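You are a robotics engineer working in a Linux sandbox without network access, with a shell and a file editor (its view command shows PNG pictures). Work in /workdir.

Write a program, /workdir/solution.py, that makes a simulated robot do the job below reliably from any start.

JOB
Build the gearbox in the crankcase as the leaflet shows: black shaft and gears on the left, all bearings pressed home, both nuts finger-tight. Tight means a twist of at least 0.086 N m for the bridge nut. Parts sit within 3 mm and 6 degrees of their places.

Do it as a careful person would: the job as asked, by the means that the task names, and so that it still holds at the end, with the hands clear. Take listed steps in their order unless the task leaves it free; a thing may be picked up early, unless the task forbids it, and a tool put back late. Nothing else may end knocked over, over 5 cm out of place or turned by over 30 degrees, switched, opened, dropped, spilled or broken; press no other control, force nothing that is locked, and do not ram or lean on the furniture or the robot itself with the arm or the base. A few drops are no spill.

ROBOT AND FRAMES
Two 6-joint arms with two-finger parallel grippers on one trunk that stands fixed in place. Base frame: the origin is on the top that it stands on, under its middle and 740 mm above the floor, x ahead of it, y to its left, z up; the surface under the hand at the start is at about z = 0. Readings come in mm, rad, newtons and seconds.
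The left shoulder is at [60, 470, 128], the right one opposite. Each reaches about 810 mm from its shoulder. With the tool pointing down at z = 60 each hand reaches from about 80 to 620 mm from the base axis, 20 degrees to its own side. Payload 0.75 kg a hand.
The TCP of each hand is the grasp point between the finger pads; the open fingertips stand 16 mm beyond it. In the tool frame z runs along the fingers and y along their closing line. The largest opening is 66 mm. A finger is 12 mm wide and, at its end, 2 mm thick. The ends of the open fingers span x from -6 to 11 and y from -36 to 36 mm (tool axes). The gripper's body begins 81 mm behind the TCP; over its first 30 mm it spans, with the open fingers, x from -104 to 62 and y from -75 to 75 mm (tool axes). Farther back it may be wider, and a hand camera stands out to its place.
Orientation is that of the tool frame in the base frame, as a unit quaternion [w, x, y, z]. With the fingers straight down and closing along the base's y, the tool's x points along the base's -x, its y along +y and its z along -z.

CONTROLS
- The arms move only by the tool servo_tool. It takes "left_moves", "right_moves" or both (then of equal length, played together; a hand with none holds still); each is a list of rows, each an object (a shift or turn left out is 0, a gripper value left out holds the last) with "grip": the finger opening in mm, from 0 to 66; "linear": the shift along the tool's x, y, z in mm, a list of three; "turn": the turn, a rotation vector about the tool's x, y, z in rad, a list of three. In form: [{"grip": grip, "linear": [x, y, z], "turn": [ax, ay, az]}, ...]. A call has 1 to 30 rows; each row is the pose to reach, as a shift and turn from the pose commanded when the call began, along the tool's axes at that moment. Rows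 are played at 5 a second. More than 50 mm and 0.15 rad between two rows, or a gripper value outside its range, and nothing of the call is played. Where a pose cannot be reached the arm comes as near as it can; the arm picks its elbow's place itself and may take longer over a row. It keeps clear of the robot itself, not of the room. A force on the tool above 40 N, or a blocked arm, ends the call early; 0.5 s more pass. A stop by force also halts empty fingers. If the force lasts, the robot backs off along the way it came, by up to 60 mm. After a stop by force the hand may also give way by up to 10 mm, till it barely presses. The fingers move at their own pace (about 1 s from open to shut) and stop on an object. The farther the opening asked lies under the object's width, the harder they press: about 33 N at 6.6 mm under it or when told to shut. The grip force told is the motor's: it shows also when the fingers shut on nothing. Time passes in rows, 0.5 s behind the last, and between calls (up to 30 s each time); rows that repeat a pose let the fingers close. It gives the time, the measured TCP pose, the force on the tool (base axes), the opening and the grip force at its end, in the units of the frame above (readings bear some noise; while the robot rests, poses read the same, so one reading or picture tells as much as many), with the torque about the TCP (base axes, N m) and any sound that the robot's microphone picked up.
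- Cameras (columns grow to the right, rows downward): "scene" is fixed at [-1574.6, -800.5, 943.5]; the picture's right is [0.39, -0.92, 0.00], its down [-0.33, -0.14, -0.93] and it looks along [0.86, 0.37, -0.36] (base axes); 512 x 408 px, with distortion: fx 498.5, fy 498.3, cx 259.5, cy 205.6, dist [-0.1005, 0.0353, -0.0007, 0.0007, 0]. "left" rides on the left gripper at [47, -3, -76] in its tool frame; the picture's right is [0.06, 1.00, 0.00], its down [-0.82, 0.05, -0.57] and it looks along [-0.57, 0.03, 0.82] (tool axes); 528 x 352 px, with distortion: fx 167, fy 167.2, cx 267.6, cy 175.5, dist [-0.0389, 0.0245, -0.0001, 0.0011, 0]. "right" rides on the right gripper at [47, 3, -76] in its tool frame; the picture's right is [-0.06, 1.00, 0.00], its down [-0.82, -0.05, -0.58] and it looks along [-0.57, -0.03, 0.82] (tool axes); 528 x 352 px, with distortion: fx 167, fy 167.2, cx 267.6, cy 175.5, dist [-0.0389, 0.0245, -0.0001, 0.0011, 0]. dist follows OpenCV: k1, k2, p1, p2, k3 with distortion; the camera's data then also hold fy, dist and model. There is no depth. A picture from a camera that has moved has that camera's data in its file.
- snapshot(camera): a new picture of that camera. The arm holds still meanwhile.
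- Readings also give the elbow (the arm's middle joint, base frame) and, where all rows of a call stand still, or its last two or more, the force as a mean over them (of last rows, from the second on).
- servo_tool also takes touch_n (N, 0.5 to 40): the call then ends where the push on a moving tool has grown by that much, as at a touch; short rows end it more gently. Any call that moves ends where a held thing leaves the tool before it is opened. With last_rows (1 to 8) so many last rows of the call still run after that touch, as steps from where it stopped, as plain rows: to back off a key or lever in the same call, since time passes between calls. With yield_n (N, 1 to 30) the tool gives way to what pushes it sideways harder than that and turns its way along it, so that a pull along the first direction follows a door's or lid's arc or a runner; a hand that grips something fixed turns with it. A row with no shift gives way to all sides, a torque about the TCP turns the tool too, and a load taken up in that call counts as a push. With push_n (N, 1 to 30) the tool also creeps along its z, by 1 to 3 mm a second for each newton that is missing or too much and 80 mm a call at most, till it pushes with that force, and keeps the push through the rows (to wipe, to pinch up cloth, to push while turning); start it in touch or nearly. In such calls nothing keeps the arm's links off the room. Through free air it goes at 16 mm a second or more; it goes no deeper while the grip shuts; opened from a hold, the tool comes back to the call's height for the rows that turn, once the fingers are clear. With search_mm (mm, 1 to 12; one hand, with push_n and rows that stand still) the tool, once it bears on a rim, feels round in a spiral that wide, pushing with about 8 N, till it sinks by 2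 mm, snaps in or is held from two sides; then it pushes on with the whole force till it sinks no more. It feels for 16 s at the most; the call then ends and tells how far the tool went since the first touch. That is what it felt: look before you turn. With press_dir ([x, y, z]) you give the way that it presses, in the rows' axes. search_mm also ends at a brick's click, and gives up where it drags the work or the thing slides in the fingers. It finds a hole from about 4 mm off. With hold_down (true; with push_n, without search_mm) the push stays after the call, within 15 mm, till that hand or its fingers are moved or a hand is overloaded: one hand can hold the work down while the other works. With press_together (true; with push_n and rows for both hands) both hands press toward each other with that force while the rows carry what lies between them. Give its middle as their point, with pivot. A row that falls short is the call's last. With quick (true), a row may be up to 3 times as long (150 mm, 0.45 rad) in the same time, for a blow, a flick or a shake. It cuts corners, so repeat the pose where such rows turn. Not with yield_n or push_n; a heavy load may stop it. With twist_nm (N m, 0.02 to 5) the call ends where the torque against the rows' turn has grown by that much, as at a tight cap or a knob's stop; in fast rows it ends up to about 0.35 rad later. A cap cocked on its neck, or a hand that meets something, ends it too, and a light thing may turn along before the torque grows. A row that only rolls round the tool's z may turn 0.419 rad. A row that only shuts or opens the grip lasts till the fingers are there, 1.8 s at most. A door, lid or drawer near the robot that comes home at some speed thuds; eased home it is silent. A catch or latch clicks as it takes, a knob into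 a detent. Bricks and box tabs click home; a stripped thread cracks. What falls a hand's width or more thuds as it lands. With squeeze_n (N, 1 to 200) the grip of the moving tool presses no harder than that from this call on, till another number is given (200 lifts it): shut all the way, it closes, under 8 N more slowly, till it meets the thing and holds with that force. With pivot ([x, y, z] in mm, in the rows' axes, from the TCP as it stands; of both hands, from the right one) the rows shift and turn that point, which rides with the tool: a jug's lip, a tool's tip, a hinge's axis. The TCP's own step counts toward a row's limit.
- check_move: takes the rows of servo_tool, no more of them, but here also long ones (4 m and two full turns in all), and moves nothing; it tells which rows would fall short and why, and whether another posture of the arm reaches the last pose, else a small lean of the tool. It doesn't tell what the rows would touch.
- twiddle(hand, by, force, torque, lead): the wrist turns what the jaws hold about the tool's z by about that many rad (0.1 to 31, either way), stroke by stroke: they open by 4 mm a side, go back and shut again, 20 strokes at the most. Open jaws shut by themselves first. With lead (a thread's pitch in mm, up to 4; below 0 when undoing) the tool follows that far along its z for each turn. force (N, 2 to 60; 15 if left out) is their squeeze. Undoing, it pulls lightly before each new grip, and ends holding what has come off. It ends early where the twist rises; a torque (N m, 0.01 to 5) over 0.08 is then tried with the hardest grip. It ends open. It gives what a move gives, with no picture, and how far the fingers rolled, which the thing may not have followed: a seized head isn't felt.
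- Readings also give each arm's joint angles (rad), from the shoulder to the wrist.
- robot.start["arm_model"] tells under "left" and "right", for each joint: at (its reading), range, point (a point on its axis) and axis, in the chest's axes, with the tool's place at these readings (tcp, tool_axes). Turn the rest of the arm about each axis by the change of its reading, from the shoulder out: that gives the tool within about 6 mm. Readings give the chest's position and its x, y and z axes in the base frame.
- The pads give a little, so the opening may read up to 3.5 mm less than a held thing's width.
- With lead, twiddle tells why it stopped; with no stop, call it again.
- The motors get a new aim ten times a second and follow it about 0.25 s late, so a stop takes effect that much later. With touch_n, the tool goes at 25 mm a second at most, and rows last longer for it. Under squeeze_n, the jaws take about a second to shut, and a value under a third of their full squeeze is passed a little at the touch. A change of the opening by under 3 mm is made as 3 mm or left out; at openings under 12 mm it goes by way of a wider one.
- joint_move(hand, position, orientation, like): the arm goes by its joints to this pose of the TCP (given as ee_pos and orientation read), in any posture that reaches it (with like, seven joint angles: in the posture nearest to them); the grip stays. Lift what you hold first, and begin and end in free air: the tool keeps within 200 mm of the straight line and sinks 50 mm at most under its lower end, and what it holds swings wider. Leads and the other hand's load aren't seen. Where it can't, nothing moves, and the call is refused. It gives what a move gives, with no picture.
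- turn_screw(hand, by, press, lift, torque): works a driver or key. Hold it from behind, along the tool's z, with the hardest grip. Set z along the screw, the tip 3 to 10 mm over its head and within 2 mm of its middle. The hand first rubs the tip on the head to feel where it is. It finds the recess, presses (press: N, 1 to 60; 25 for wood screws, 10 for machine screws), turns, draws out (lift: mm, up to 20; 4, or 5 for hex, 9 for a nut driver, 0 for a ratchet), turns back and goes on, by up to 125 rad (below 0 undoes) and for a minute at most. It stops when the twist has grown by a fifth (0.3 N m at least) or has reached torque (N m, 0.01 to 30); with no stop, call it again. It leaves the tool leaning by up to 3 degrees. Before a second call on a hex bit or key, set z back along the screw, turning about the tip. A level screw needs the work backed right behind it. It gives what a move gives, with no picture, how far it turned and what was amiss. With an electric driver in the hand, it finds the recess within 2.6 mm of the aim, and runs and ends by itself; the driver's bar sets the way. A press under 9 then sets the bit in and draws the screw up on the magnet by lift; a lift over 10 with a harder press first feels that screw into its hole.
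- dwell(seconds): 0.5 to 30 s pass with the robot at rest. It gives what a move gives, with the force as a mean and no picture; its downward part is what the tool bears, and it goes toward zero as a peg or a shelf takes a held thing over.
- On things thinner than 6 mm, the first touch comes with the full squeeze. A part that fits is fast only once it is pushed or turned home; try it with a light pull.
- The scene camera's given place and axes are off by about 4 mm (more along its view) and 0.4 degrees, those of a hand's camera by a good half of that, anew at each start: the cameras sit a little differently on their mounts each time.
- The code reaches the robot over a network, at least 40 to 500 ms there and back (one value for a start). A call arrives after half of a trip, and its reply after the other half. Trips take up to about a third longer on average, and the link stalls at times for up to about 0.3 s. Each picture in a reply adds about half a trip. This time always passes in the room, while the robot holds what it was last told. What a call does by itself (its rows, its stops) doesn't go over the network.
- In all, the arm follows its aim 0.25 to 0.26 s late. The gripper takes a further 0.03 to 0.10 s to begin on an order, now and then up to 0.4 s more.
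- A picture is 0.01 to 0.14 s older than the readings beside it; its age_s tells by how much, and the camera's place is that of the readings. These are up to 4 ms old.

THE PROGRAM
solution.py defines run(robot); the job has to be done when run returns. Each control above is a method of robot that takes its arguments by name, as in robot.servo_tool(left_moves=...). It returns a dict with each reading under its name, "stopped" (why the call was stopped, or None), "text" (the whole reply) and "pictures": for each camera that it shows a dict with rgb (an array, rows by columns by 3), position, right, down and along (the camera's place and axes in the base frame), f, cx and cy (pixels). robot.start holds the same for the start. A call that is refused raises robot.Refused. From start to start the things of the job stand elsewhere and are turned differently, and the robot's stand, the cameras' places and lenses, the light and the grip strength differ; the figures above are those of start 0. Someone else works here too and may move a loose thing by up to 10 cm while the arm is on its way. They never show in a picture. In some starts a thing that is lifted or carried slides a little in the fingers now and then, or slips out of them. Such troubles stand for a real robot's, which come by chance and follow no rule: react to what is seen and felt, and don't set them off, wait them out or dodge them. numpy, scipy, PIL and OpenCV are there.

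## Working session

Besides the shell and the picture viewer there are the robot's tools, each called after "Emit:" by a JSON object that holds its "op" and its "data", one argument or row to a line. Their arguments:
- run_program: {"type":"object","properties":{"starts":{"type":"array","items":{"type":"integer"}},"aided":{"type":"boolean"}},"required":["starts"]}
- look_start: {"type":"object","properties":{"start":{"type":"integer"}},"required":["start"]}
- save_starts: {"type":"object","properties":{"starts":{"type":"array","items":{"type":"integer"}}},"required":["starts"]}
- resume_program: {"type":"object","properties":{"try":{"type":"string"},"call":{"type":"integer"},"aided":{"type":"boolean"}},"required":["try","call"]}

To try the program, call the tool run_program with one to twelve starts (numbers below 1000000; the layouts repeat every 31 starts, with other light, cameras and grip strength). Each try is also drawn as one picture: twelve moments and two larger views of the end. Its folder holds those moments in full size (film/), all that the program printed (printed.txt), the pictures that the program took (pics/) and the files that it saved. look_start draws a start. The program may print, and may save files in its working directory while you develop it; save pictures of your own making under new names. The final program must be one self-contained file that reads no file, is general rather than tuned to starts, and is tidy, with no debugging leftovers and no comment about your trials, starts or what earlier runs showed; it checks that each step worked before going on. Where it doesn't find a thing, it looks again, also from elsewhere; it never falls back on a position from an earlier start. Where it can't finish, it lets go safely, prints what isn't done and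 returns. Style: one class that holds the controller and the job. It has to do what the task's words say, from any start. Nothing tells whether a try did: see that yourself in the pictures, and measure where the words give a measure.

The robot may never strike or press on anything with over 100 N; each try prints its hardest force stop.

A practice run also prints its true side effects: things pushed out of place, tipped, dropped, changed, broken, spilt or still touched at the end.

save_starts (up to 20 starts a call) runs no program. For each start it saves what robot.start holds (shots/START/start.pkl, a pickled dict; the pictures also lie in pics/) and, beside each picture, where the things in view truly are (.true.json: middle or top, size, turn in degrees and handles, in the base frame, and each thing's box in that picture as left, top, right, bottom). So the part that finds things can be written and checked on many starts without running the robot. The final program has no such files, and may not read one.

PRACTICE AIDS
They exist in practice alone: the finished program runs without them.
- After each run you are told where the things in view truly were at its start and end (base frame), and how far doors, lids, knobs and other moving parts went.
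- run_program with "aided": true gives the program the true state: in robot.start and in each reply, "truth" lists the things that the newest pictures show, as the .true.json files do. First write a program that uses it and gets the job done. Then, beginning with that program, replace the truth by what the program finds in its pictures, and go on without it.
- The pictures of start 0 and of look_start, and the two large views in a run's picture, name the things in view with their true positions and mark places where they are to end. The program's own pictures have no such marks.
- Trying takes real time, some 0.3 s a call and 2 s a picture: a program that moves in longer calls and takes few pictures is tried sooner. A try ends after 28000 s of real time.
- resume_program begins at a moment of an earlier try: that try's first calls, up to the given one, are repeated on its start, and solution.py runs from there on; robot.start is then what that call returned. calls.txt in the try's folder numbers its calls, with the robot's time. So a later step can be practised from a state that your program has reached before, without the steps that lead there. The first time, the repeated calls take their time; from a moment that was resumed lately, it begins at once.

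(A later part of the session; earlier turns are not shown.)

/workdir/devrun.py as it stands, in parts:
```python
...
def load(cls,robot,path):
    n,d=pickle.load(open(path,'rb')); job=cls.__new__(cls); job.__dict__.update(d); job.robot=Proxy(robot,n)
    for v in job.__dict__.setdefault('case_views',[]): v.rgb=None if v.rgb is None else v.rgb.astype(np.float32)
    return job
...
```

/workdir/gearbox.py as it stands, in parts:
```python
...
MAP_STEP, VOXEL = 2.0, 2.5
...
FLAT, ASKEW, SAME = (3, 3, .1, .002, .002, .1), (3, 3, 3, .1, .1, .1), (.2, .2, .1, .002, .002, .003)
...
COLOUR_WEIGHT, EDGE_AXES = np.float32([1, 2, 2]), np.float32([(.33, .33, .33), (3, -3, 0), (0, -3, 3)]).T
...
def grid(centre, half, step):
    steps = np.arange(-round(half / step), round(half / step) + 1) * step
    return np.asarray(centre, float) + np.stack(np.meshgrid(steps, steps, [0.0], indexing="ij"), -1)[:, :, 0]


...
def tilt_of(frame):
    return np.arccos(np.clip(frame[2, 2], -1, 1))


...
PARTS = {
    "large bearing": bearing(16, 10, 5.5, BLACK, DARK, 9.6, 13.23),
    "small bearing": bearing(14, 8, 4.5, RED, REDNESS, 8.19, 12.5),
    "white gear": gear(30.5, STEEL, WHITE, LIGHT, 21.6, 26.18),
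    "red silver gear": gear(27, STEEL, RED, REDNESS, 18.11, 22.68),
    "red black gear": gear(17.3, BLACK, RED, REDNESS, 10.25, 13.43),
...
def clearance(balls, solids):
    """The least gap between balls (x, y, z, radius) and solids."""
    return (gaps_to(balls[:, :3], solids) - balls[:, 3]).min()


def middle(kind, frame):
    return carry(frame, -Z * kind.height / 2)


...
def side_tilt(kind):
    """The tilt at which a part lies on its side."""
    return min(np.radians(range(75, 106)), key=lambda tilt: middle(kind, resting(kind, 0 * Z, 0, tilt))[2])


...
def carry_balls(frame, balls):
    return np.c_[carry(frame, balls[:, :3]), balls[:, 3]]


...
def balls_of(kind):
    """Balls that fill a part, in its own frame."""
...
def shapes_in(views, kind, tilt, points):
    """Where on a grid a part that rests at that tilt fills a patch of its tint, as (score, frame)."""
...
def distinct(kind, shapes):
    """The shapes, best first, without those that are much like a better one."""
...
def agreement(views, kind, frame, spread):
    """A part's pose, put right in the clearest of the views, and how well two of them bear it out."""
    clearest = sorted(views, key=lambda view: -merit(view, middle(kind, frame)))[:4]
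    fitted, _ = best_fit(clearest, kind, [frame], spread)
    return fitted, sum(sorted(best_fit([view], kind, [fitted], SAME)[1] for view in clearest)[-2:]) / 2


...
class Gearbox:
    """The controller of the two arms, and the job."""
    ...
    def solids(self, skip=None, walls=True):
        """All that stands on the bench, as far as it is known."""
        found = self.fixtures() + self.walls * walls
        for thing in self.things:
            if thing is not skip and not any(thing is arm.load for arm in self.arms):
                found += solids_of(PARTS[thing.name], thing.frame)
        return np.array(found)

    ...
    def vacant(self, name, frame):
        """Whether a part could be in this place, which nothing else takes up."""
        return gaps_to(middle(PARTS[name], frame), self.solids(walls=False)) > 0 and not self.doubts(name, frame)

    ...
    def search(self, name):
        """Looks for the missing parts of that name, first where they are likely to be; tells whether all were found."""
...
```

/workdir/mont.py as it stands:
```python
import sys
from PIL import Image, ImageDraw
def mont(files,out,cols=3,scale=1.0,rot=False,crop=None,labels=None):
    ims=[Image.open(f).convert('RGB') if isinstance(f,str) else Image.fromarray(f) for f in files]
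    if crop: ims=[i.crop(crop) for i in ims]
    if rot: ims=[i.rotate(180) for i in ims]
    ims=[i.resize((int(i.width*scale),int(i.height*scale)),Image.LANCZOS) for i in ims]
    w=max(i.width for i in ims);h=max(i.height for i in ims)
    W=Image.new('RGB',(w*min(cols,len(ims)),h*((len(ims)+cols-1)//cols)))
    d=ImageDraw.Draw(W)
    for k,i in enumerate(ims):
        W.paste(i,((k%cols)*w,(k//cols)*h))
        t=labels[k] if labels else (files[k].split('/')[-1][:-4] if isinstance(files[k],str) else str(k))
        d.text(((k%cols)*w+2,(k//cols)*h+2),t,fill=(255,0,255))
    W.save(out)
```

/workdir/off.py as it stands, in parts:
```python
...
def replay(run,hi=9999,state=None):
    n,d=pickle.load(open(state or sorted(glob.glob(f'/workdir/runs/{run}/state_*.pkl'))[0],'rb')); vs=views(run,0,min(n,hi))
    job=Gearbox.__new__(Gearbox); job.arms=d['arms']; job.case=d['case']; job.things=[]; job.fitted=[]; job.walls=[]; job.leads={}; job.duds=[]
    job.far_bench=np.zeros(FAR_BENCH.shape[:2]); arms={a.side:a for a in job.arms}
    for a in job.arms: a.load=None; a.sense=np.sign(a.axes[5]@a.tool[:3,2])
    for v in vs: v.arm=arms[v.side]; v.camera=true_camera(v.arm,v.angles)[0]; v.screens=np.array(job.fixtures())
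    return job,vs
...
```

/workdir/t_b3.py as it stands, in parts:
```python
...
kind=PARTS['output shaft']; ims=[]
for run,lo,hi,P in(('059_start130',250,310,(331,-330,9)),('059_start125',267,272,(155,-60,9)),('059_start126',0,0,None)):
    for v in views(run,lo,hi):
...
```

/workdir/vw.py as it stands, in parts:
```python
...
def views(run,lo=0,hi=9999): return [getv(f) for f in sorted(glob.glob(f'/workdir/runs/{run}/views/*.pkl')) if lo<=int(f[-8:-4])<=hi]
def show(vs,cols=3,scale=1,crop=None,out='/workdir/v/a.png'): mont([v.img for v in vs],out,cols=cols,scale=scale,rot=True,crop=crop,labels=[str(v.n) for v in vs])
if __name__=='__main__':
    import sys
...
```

View /workdir/v/a.png

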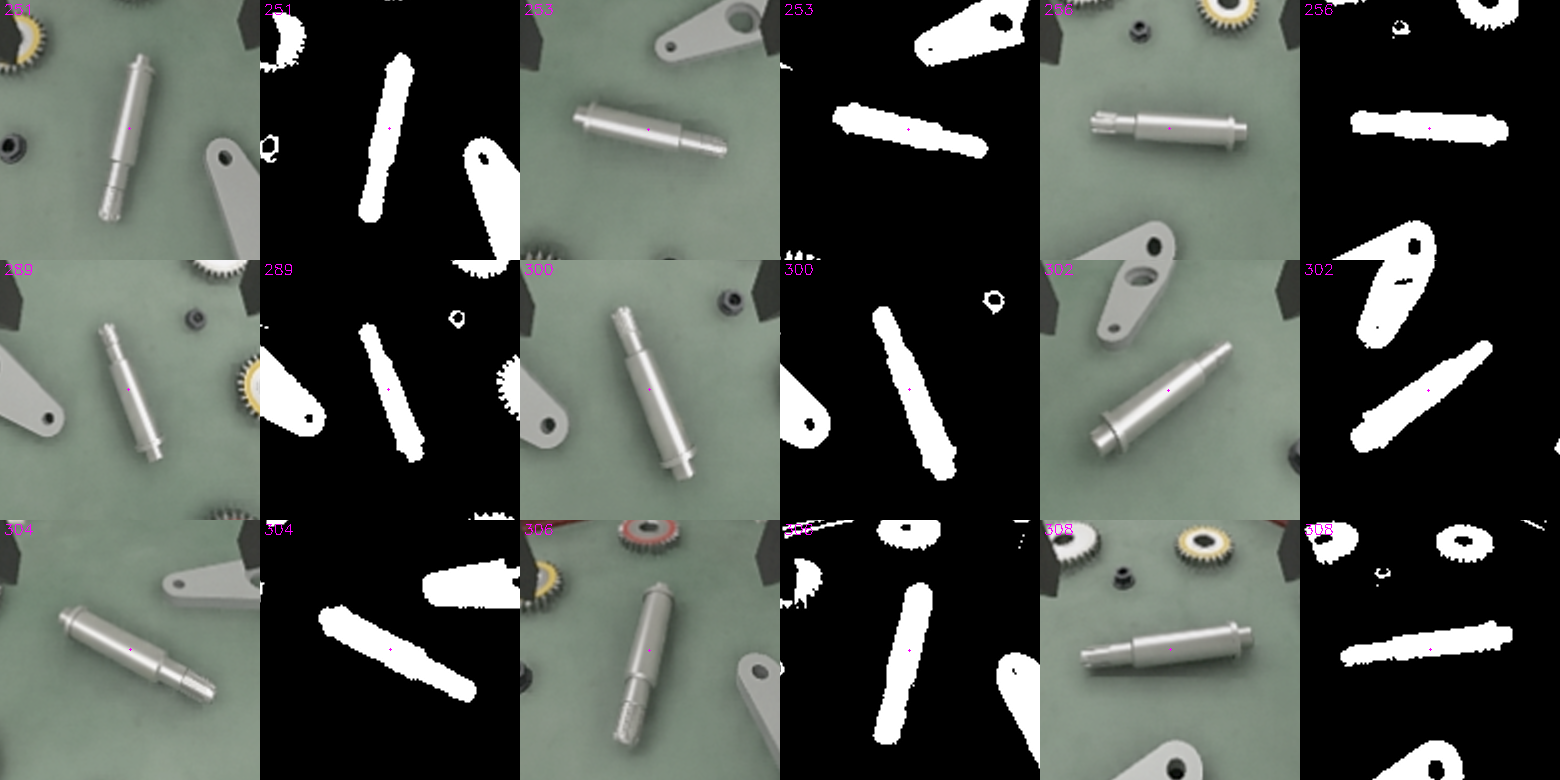

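```bash
cd /workdir && grep -nE "laid down|scan output|take .*output|OK fit output|strays|FAILURE" runs/059_start{126,128,131}/log.txt | sed -E 's/ +/ /g; s/runs.059_//; s/.log.txt:[0-9]*//' | cut -c1-250 | grep -vE "large|main" | head -50
```

```text
start126:176 t=398 take left output shaft [411.8 324. 56. ] tilt 0 yaw 0 grip yaw -0.79 lean 0.15
start126:188 t=425 FAILURE the output shaft slipped in the fingers [([316.0, 130.0, 39.0], 92, 164.0)]
start126:204 t=455 scan output shaft 1
start126:238 t=556 take left output shaft [311.2 124.7 39.2] tilt 92 yaw -110 grip yaw 0.00 lean 1.60
start126:254 t=596 FAILURE the output shaft had to be laid down anew [([123.0, 93.0, 9.0], 92, 41.0)]
start126:254 t=596 scan output shaft 1
start126:272 t=659 strays 260 output shaft [119.6 89.3 6.8] 18 cpu 20 0.74 [121.4 92.8 12. ] tilt 94 yaw 129 ; 0.67 [117.9 96.5 15.1] tilt 101 yaw -54 ; 0.63 [108.2 100.8 43.4] tilt 32 yaw -78 TRUE [([123.0, 93.0, 9.0], 92, 41.0)]
start126:272 t=659 take left output shaft [119.6 89.3 6.8] tilt 89 yaw 128 grip yaw 0.00 lean 0.90
start126:298 t=738 OK fit output shaft -21 cpu 28 [([276.0, 129.0, 80.0], 0, -157.0)]
start128:503 t=1318 take left output shaft [432.4 245.3 56. ] tilt 0 yaw -0 grip yaw 0.26 lean 0.15
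start128:514 t=1348 FAILURE the output shaft slipped in the fingers [([267.0, 205.0, 39.0], 92, -113.0)]
start128:530 t=1382 scan output shaft 1
start128:566 t=1523 take left output shaft [264.5 206.4 39.2] tilt 92 yaw 160 grip yaw 0.00 lean 1.15
start128:581 t=1578 FAILURE the output shaft had to be laid down anew [([303.0, 323.0, 9.0], 92, -94.0)]
start128:581 t=1578 scan output shaft 1
start128:594 t=1641 strays 586 output shaft [300.8 325.6 6.9] 18 cpu 20 1.13 [300.7 325.6 9.4] tilt 91 yaw 177 ; 0.77 [302.2 326.6 9.8] tilt 89 yaw -8 ; 0.49 [317.7 345.8 42.9] tilt 41 yaw 128 TRUE [([303.0, 323.0, 9.0], 92, -94.0)]
start128:594 t=1641 take left output shaft [300.7 325.6 9.4] tilt 91 yaw 177 grip yaw 0.00 lean 1.00
start128:638 t=1751 OK fit output shaft -21 cpu 31 [([276.0, 129.0, 80.0], 0, -49.0)]
start131:151 t=438 take left output shaft [412.8 315.9 56. ] tilt 0 yaw 0 grip yaw -0.26 lean 0.15
start131:162 t=466 FAILURE the output shaft slipped in the fingers [([300.0, 114.0, 39.0], 92, -45.0)]
start131:178 t=503 scan output shaft 1
start131:190 t=551 strays 186 output shaft [541.3 64.5 12.1] 18 cpu 8 0.73 [546.6 64.5 7.9] tilt 91 yaw -94 ; 0.64 [542.8 57.4 30.9] tilt 56 yaw 99 ; 0.59 [540.5 50.3 44.1] tilt 148 yaw -75 TRUE [([300.0, 114.0, 39.0], 92, -45.0)]
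start131:199 t=591 FAILURE the fingers could not get round the output shaft [([300.0, 114.0, 39.0], 92, -45.0)]
start131:199 t=591 scan output shaft 1
start131:234 t=709 take left output shaft [306.8 111.2 39.2] tilt 92 yaw -135 grip yaw -3.14 lean -1.90
start131:247 t=745 FAILURE the output shaft could not be picked up [([300.0, 114.0, 41.0], 89, -43.0)]
start131:247 t=745 scan output shaft 1
start131:282 t=872 take left output shaft [307.1 110.9 39.2] tilt 92 yaw -135 grip yaw -3.14 lean -1.90
start131:298 t=920 FAILURE the output shaft had to be laid down anew [([118.0, 126.0, 9.0], 92, -150.0)]
start131:298 t=920 scan output shaft 1
start131:313 t=976 strays 302 output shaft [127.8 125. 11.4] 18 cpu 19 0.79 [124.6 125. 11.3] tilt 89 yaw 128 ; 0.77 [126.7 127. 11.9] tilt 90 yaw -53 ; 0.53 [119.7 111. 42.8] tilt 31 yaw -82 TRUE [([118.0, 126.0, 9.0], 92, -150.0)]
start131:313 t=976 take left output shaft [127.8 125. 11.4] tilt 93 yaw -54 grip yaw 0.00 lean 1.00
start131:316 t=1014 FAILURE the output shaft is not where it was [([118.0, 126.0, 9.0], 92, -150.0)]
start131:316 t=1014 scan output shaft 1
start131:362 t=1188 strays 351 output shaft [127.8 125. 45.4] 125 cpu 280 0.76 [126.2 127. 12.9] tilt 88 yaw -55 ; 0.71 [126.2 127.1 14. ] tilt 89 yaw 130 ; 0.64 [226.7 61.3 70.4] tilt 151 yaw -77 TRUE [([118.0, 126.0, 9.0], 92, -150.0)]
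start131:373 t=1252 strays 362 output shaft [126.2 127. 12.9] 18 cpu 21 0.77 [126.9 126.4 12. ] tilt 89 yaw -54 ; 0.77 [125.4 125.8 7.6] tilt 88 yaw 128 ; 0.63 [123.3 109.1 41.3] tilt 31 yaw 157 TRUE [([118.0, 126.0, 9.0], 92, -150.0)]
start131:384 t=1316 strays 373 output shaft [126.2 127.1 14. ] 18 cpu 21 0.74 [125.4 126. 7.6] tilt 88 yaw 128 ; 0.61 [126.7 126.8 12. ] tilt 88 yaw -54 ; 0.59 [123.3 109.7 41.2] tilt 32 yaw 156 TRUE [([118.0, 126.0, 9.0], 92, -150.0)]
start131:395 t=1380 strays 384 output shaft [226.7 61.3 70.4] 18 cpu 21 0.73 [217.5 47.8 62.4] tilt 9 yaw 133 ; 0.65 [225.3 61.5 70.2] tilt 150 yaw -76 ; 0.63 [217.4 68.9 46.7] tilt 94 yaw 95 TRUE [([118.0, 126.0, 9.0], 92, -150.0)]
start131:406 t=1444 strays 395 output shaft [327.8 146.2 45.4] 125 cpu 283 0.72 [391. 246.7 67.4] tilt 140 yaw 59 ; 0.71 [400.6 264.9 54.8] tilt 45 yaw -120 ; 0.69 [243.4 132.1 80.4] tilt 33 yaw 58 TRUE [([118.0, 126.0, 9.0], 92, -150.0)]
start131:414 t=1495 strays 406 output shaft [391. 246.7 67.4] 18 cpu 16 0.71 [390.2 245.8 67.3] tilt 134 yaw 57 ; 0.57 [383.4 228.5 86.7] tilt 39 yaw -127 ; 0.57 [373. 243.2 67.6] tilt 113 yaw -118 TRUE [([118.0, 126.0, 9.0], 92, -150.0)]
start131:423 t=1548 strays 414 output shaft [400.6 264.9 54.8] 18 cpu 17 0.75 [401.2 266.2 54.6] tilt 47 yaw -121 ; 0.64 [387.1 248.2 94.6] tilt 168 yaw 133 ; 0.63 [402.7 258.3 80.4] tilt 129 yaw -65 TRUE [([118.0, 126.0, 9.0], 92, -150.0)]
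start131:435 t=1617 strays 423 output shaft [243.4 132.1 80.4] 18 cpu 21 0.74 [241.9 130.8 81.5] tilt 35 yaw 53 ; 0.57 [244.8 138.9 76. ] tilt 132 yaw -111 ; 0.56 [233.7 112.8 46.8] tilt 93 yaw -92 TRUE [([118.0, 126.0, 9.0], 92, -150.0)]
start131:435 t=1617 scan output shaft 27
```

```bash
cd /workdir && cat > t_b4.py <<'EOF'
from vw import *
import gearbox,sys
kind=PARTS['output shaft']
def job_at(run,n):
    f=[f for f in sorted(glob.glob(f'/workdir/runs/{run}/state_*.pkl')) if int(f[-8:-4])<=n][-1]
    job=Gearbox.__new__(Gearbox); job.__dict__.update(pickle.load(open(f,'rb'))[1]); job.things=[t for t in job.things if t.name!='output shaft']; return job
CASES=[('059_start130',250,256,(330,-330)),('059_start125',267,271,(155,-60))]
import re
for s in(126,128,131):
    L=open(f'runs/059_start{s}/log.txt').read(); n=int(re.search(r'(\d+) t=\d+ FAILURE the output shaft had to be',L).group(1)); p=re.findall(r'put_down \w+ output shaft \[(.*?)\]',L[:L.index('FAILURE the output shaft had to be')])[-1]
    CASES.append((f'059_start{s}',n+1,n+9,tuple(float(x) for x in p.split()[:2])))
E0=EDGE_AXES.copy()
if __name__=='__main__':
  for run,lo,hi,P in CASES:
    vs=views(run,lo,hi)[:3]; job=job_at(run,lo); print(run,[v.n for v in vs],P,[t for t in vs[-1].truth if 'output' in t['name']][0]['centre'])
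    shapes=[sh for t in side_tilt(kind)-np.array([0,.25]) for sh in shapes_in(vs,kind,t,grid((*P,0),260,MAP_STEP))]
    for sc,f in islice((sh for sh in distinct(kind,shapes) if job.vacant('output shaft',sh[1])),5):
        out='   %.2f %s tilt %3.0f yaw %4.0f gap %5.1f'%(sc,middle(kind,f),np.degrees(tilt_of(f)),np.degrees(np.arctan2(f[1,2],f[0,2])),clearance(carry_balls(f,balls_of(kind)),job.solids(walls=False)))
        for w in(1,.5,.2):
            gearbox.EDGE_AXES=E0*np.float32([w,1,1]); g,sh=agreement(vs,kind,f,ASKEW); out+=' | %.2f z%.0f t%.0f'%(sh,middle(kind,g)[2],np.degrees(tilt_of(g)))
        print(out)
EOF
python3 t_b4.py
```

```text
059_start130 [251, 253, 256] (330, -330) [335.0, -329.0, 9.0]
   0.88 [ 329.84 -329.63    9.2 ] tilt  92 yaw -128 gap  37.8 | 0.41 z11 t93 | 0.42 z11 t93 | 0.57 z7 t90
   0.82 [ 330.47 -328.74    9.2 ] tilt  92 yaw   53 gap  37.8 | 0.43 z10 t92 | 0.42 z11 t93 | 0.37 z5 t87
   0.56 [ 361.24 -189.74   18.8 ] tilt  78 yaw  150 gap  -8.6 | 0.27 z15 t74 | 0.26 z15 t74 | 0.24 z16 t75
   0.49 [ 361.67 -277.5    18.8 ] tilt  78 yaw   60 gap   8.9 | 0.16 z21 t80 | 0.14 z21 t80 | 0.10 z21 t80
   0.43 [ 175.62 -299.03   18.8 ] tilt  78 yaw   90 gap  -8.7 | 0.11 z18 t77 | 0.11 z17 t77 | 0.10 z17 t76
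059_start125 [269, 271] (155, -60) [156.0, -58.0, 9.0]
   0.98 [156.32 -57.9    9.2 ] tilt  92 yaw  -75 gap  27.6 | 0.35 z11 t93 | 0.33 z11 t93 | 0.68 z8 t91
   0.88 [155.38 -54.84   9.2 ] tilt  92 yaw  105 gap  27.4 | 0.40 z11 t94 | 0.39 z10 t93 | 0.38 z11 t93
   0.54 [407.21 109.33   9.2 ] tilt  92 yaw  -90 gap  -5.0 | 0.68 z14 t96 | 0.69 z14 t96 | 0.67 z14 t97
   0.51 [407.3  117.14   9.2 ] tilt  92 yaw   90 gap  -7.1 | 0.64 z10 t90 | 0.64 z11 t91 | 0.56 z11 t91
   0.44 [115.5  -44.79  18.8 ] tilt  78 yaw   30 gap  -8.7 | 0.18 z15 t74 | 0.17 z14 t72 | 0.14 z13 t71
059_start126 [258, 260, 262] (120.0, 90.0) [123.0, 93.0, 9.0]
   0.90 [119.39  88.     9.2 ] tilt  92 yaw  127 gap  47.4 | 0.52 z8 t91 | 0.55 z8 t90 | 0.58 z9 t91
   0.83 [119.36  87.54   9.2 ] tilt  92 yaw  -53 gap  47.5 | 0.45 z11 t92 | 0.46 z12 t92 | 0.47 z9 t90
   0.46 [-28.62 -75.95  18.8 ] tilt  78 yaw   75 gap -16.5 | 0.00 z18 t77 | 0.00 z17 t76 | 0.04 z19 t78
   0.44 [152.18  44.33  18.8 ] tilt  78 yaw  -53 gap  28.3 | 0.18 z21 t80 | 0.20 z21 t80 | 0.21 z19 t78
   0.40 [ 87.88 129.81  18.8 ] tilt  78 yaw  127 gap  56.9 | 0.20 z17 t77 | 0.19 z16 t76 | 0.21 z19 t77
059_start128 [584, 586, 588] (300.0, 330.0) [303.0, 323.0, 9.0]
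   0.88 [299.86 325.04   9.2 ] tilt  92 yaw  172 gap  42.5 | 0.56 z7 t89 | 0.67 z8 t89 | 0.65 z10 t92
   0.83 [301.27 325.24   9.2 ] tilt  92 yaw   -8 gap  47.0 | 0.42 z9 t91 | 0.44 z7 t89 | 0.42 z8 t90
   0.56 [456.53 342.47  18.8 ] tilt  78 yaw   15 gap -12.1 | 0.33 z18 t77 | 0.29 z18 t77 | 0.27 z18 t77
   0.54 [520.15 351.27   9.2 ] tilt  92 yaw    7 gap  30.4 | 0.42 z14 t96 | 0.36 z13 t95 | 0.32 z13 t95
   0.53 [519.61 351.05   9.2 ] tilt  92 yaw  180 gap  31.6 | 0.51 z12 t88 | 0.43 z10 t87 | 0.26 z13 t96
059_start131 [300, 302, 304] (120.0, 120.0) [118.0, 126.0, 9.0]
   0.91 [124.71 122.78   9.2 ] tilt  92 yaw  127 gap  57.1 | 0.46 z11 t93 | 0.60 z8 t90 | 0.58 z10 t92
   0.83 [125.08 121.12   9.2 ] tilt  92 yaw  -53 gap  57.2 | 0.52 z12 t93 | 0.49 z12 t92 | 0.50 z9 t90
   0.49 [ 34.2  -48.32   9.2 ] tilt  92 yaw -113 gap  -9.8 | 0.59 z8 t90 | 0.41 z9 t92 | 0.43 z9 t92
   0.49 [ 35.71 -45.6    9.2 ] tilt  92 yaw   68 gap  -6.1 | 0.46 z10 t92 | 0.38 z9 t91 | 0.54 z11 t86
   0.48 [216.98  25.88  18.8 ] tilt  78 yaw  -90 gap -10.4 | 0.40 z11 t72 | 0.40 z12 t72 | 0.39 z12 t72
```

```bash
cd /workdir; ls; wc -l src/*
```

```text
__pycache__
an1.py
an10.py
an11.py
an12.py
an13.py
an14.py
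an15.py
an16.py
an2.py
an20.py
an21.py
an3.py
an4.py
an5.py
an6.py
an7.py
an8.py
an9.py
ba0.py
ba1.py
ba2.py
ba3.py
build.py
dev.py
dev0.py
devrun.py
drop.py
dry.py
e1.py
e2.py
ed.py
ex.py
exp_bearing.py
gearbox.py
geo.py
inj.py
inj2.py
lg.sh
lint.py
log.txt
lst.py
mk.py
mont.py
off.py
off2.py
pics
rd.py
runs
sd.py
shots
slips.py
solution.py
src
src_v1
src_v2
src_v3
src_v4
src_v5
src_v6
src_v7
src_v8
st.py
st2.py
start0
t.py
t1.py
t2.py
t3.py
t_99.py
t_a.py
t_b.py
t_b2.py
t_b3.py
t_b4.py
t_board.py
t_c.py
t_c2.py
t_c3.py
t_case.py
t_case2.py
t_ch.py
t_ch2.py
t_ch3.py
t_ch4.py
t_ch5.py
t_d.py
t_det.py
t_exp.py
t_g.py
t_good.py
t_h.py
t_hand.py
t_insp.py
t_ms.py
t_pr.py
t_prof.py
t_s.py
t_sc.py
t_sd.py
t_sv.py
t_tint.py
t_tk.py
tx.py
v
vw.py
    93 src/10_head.py
   163 src/20_geometry.py
   103 src/22_parts.py
   181 src/25_solids.py
   562 src/30_vision.py
   125 src/40_motion.py
    81 src/45_routes.py
   112 src/50_survey.py
   199 src/52_finding.py
   119 src/55_planning.py
   163 src/60_handling.py
   159 src/65_fitting.py
    62 src/70_job.py
  2122 total
```

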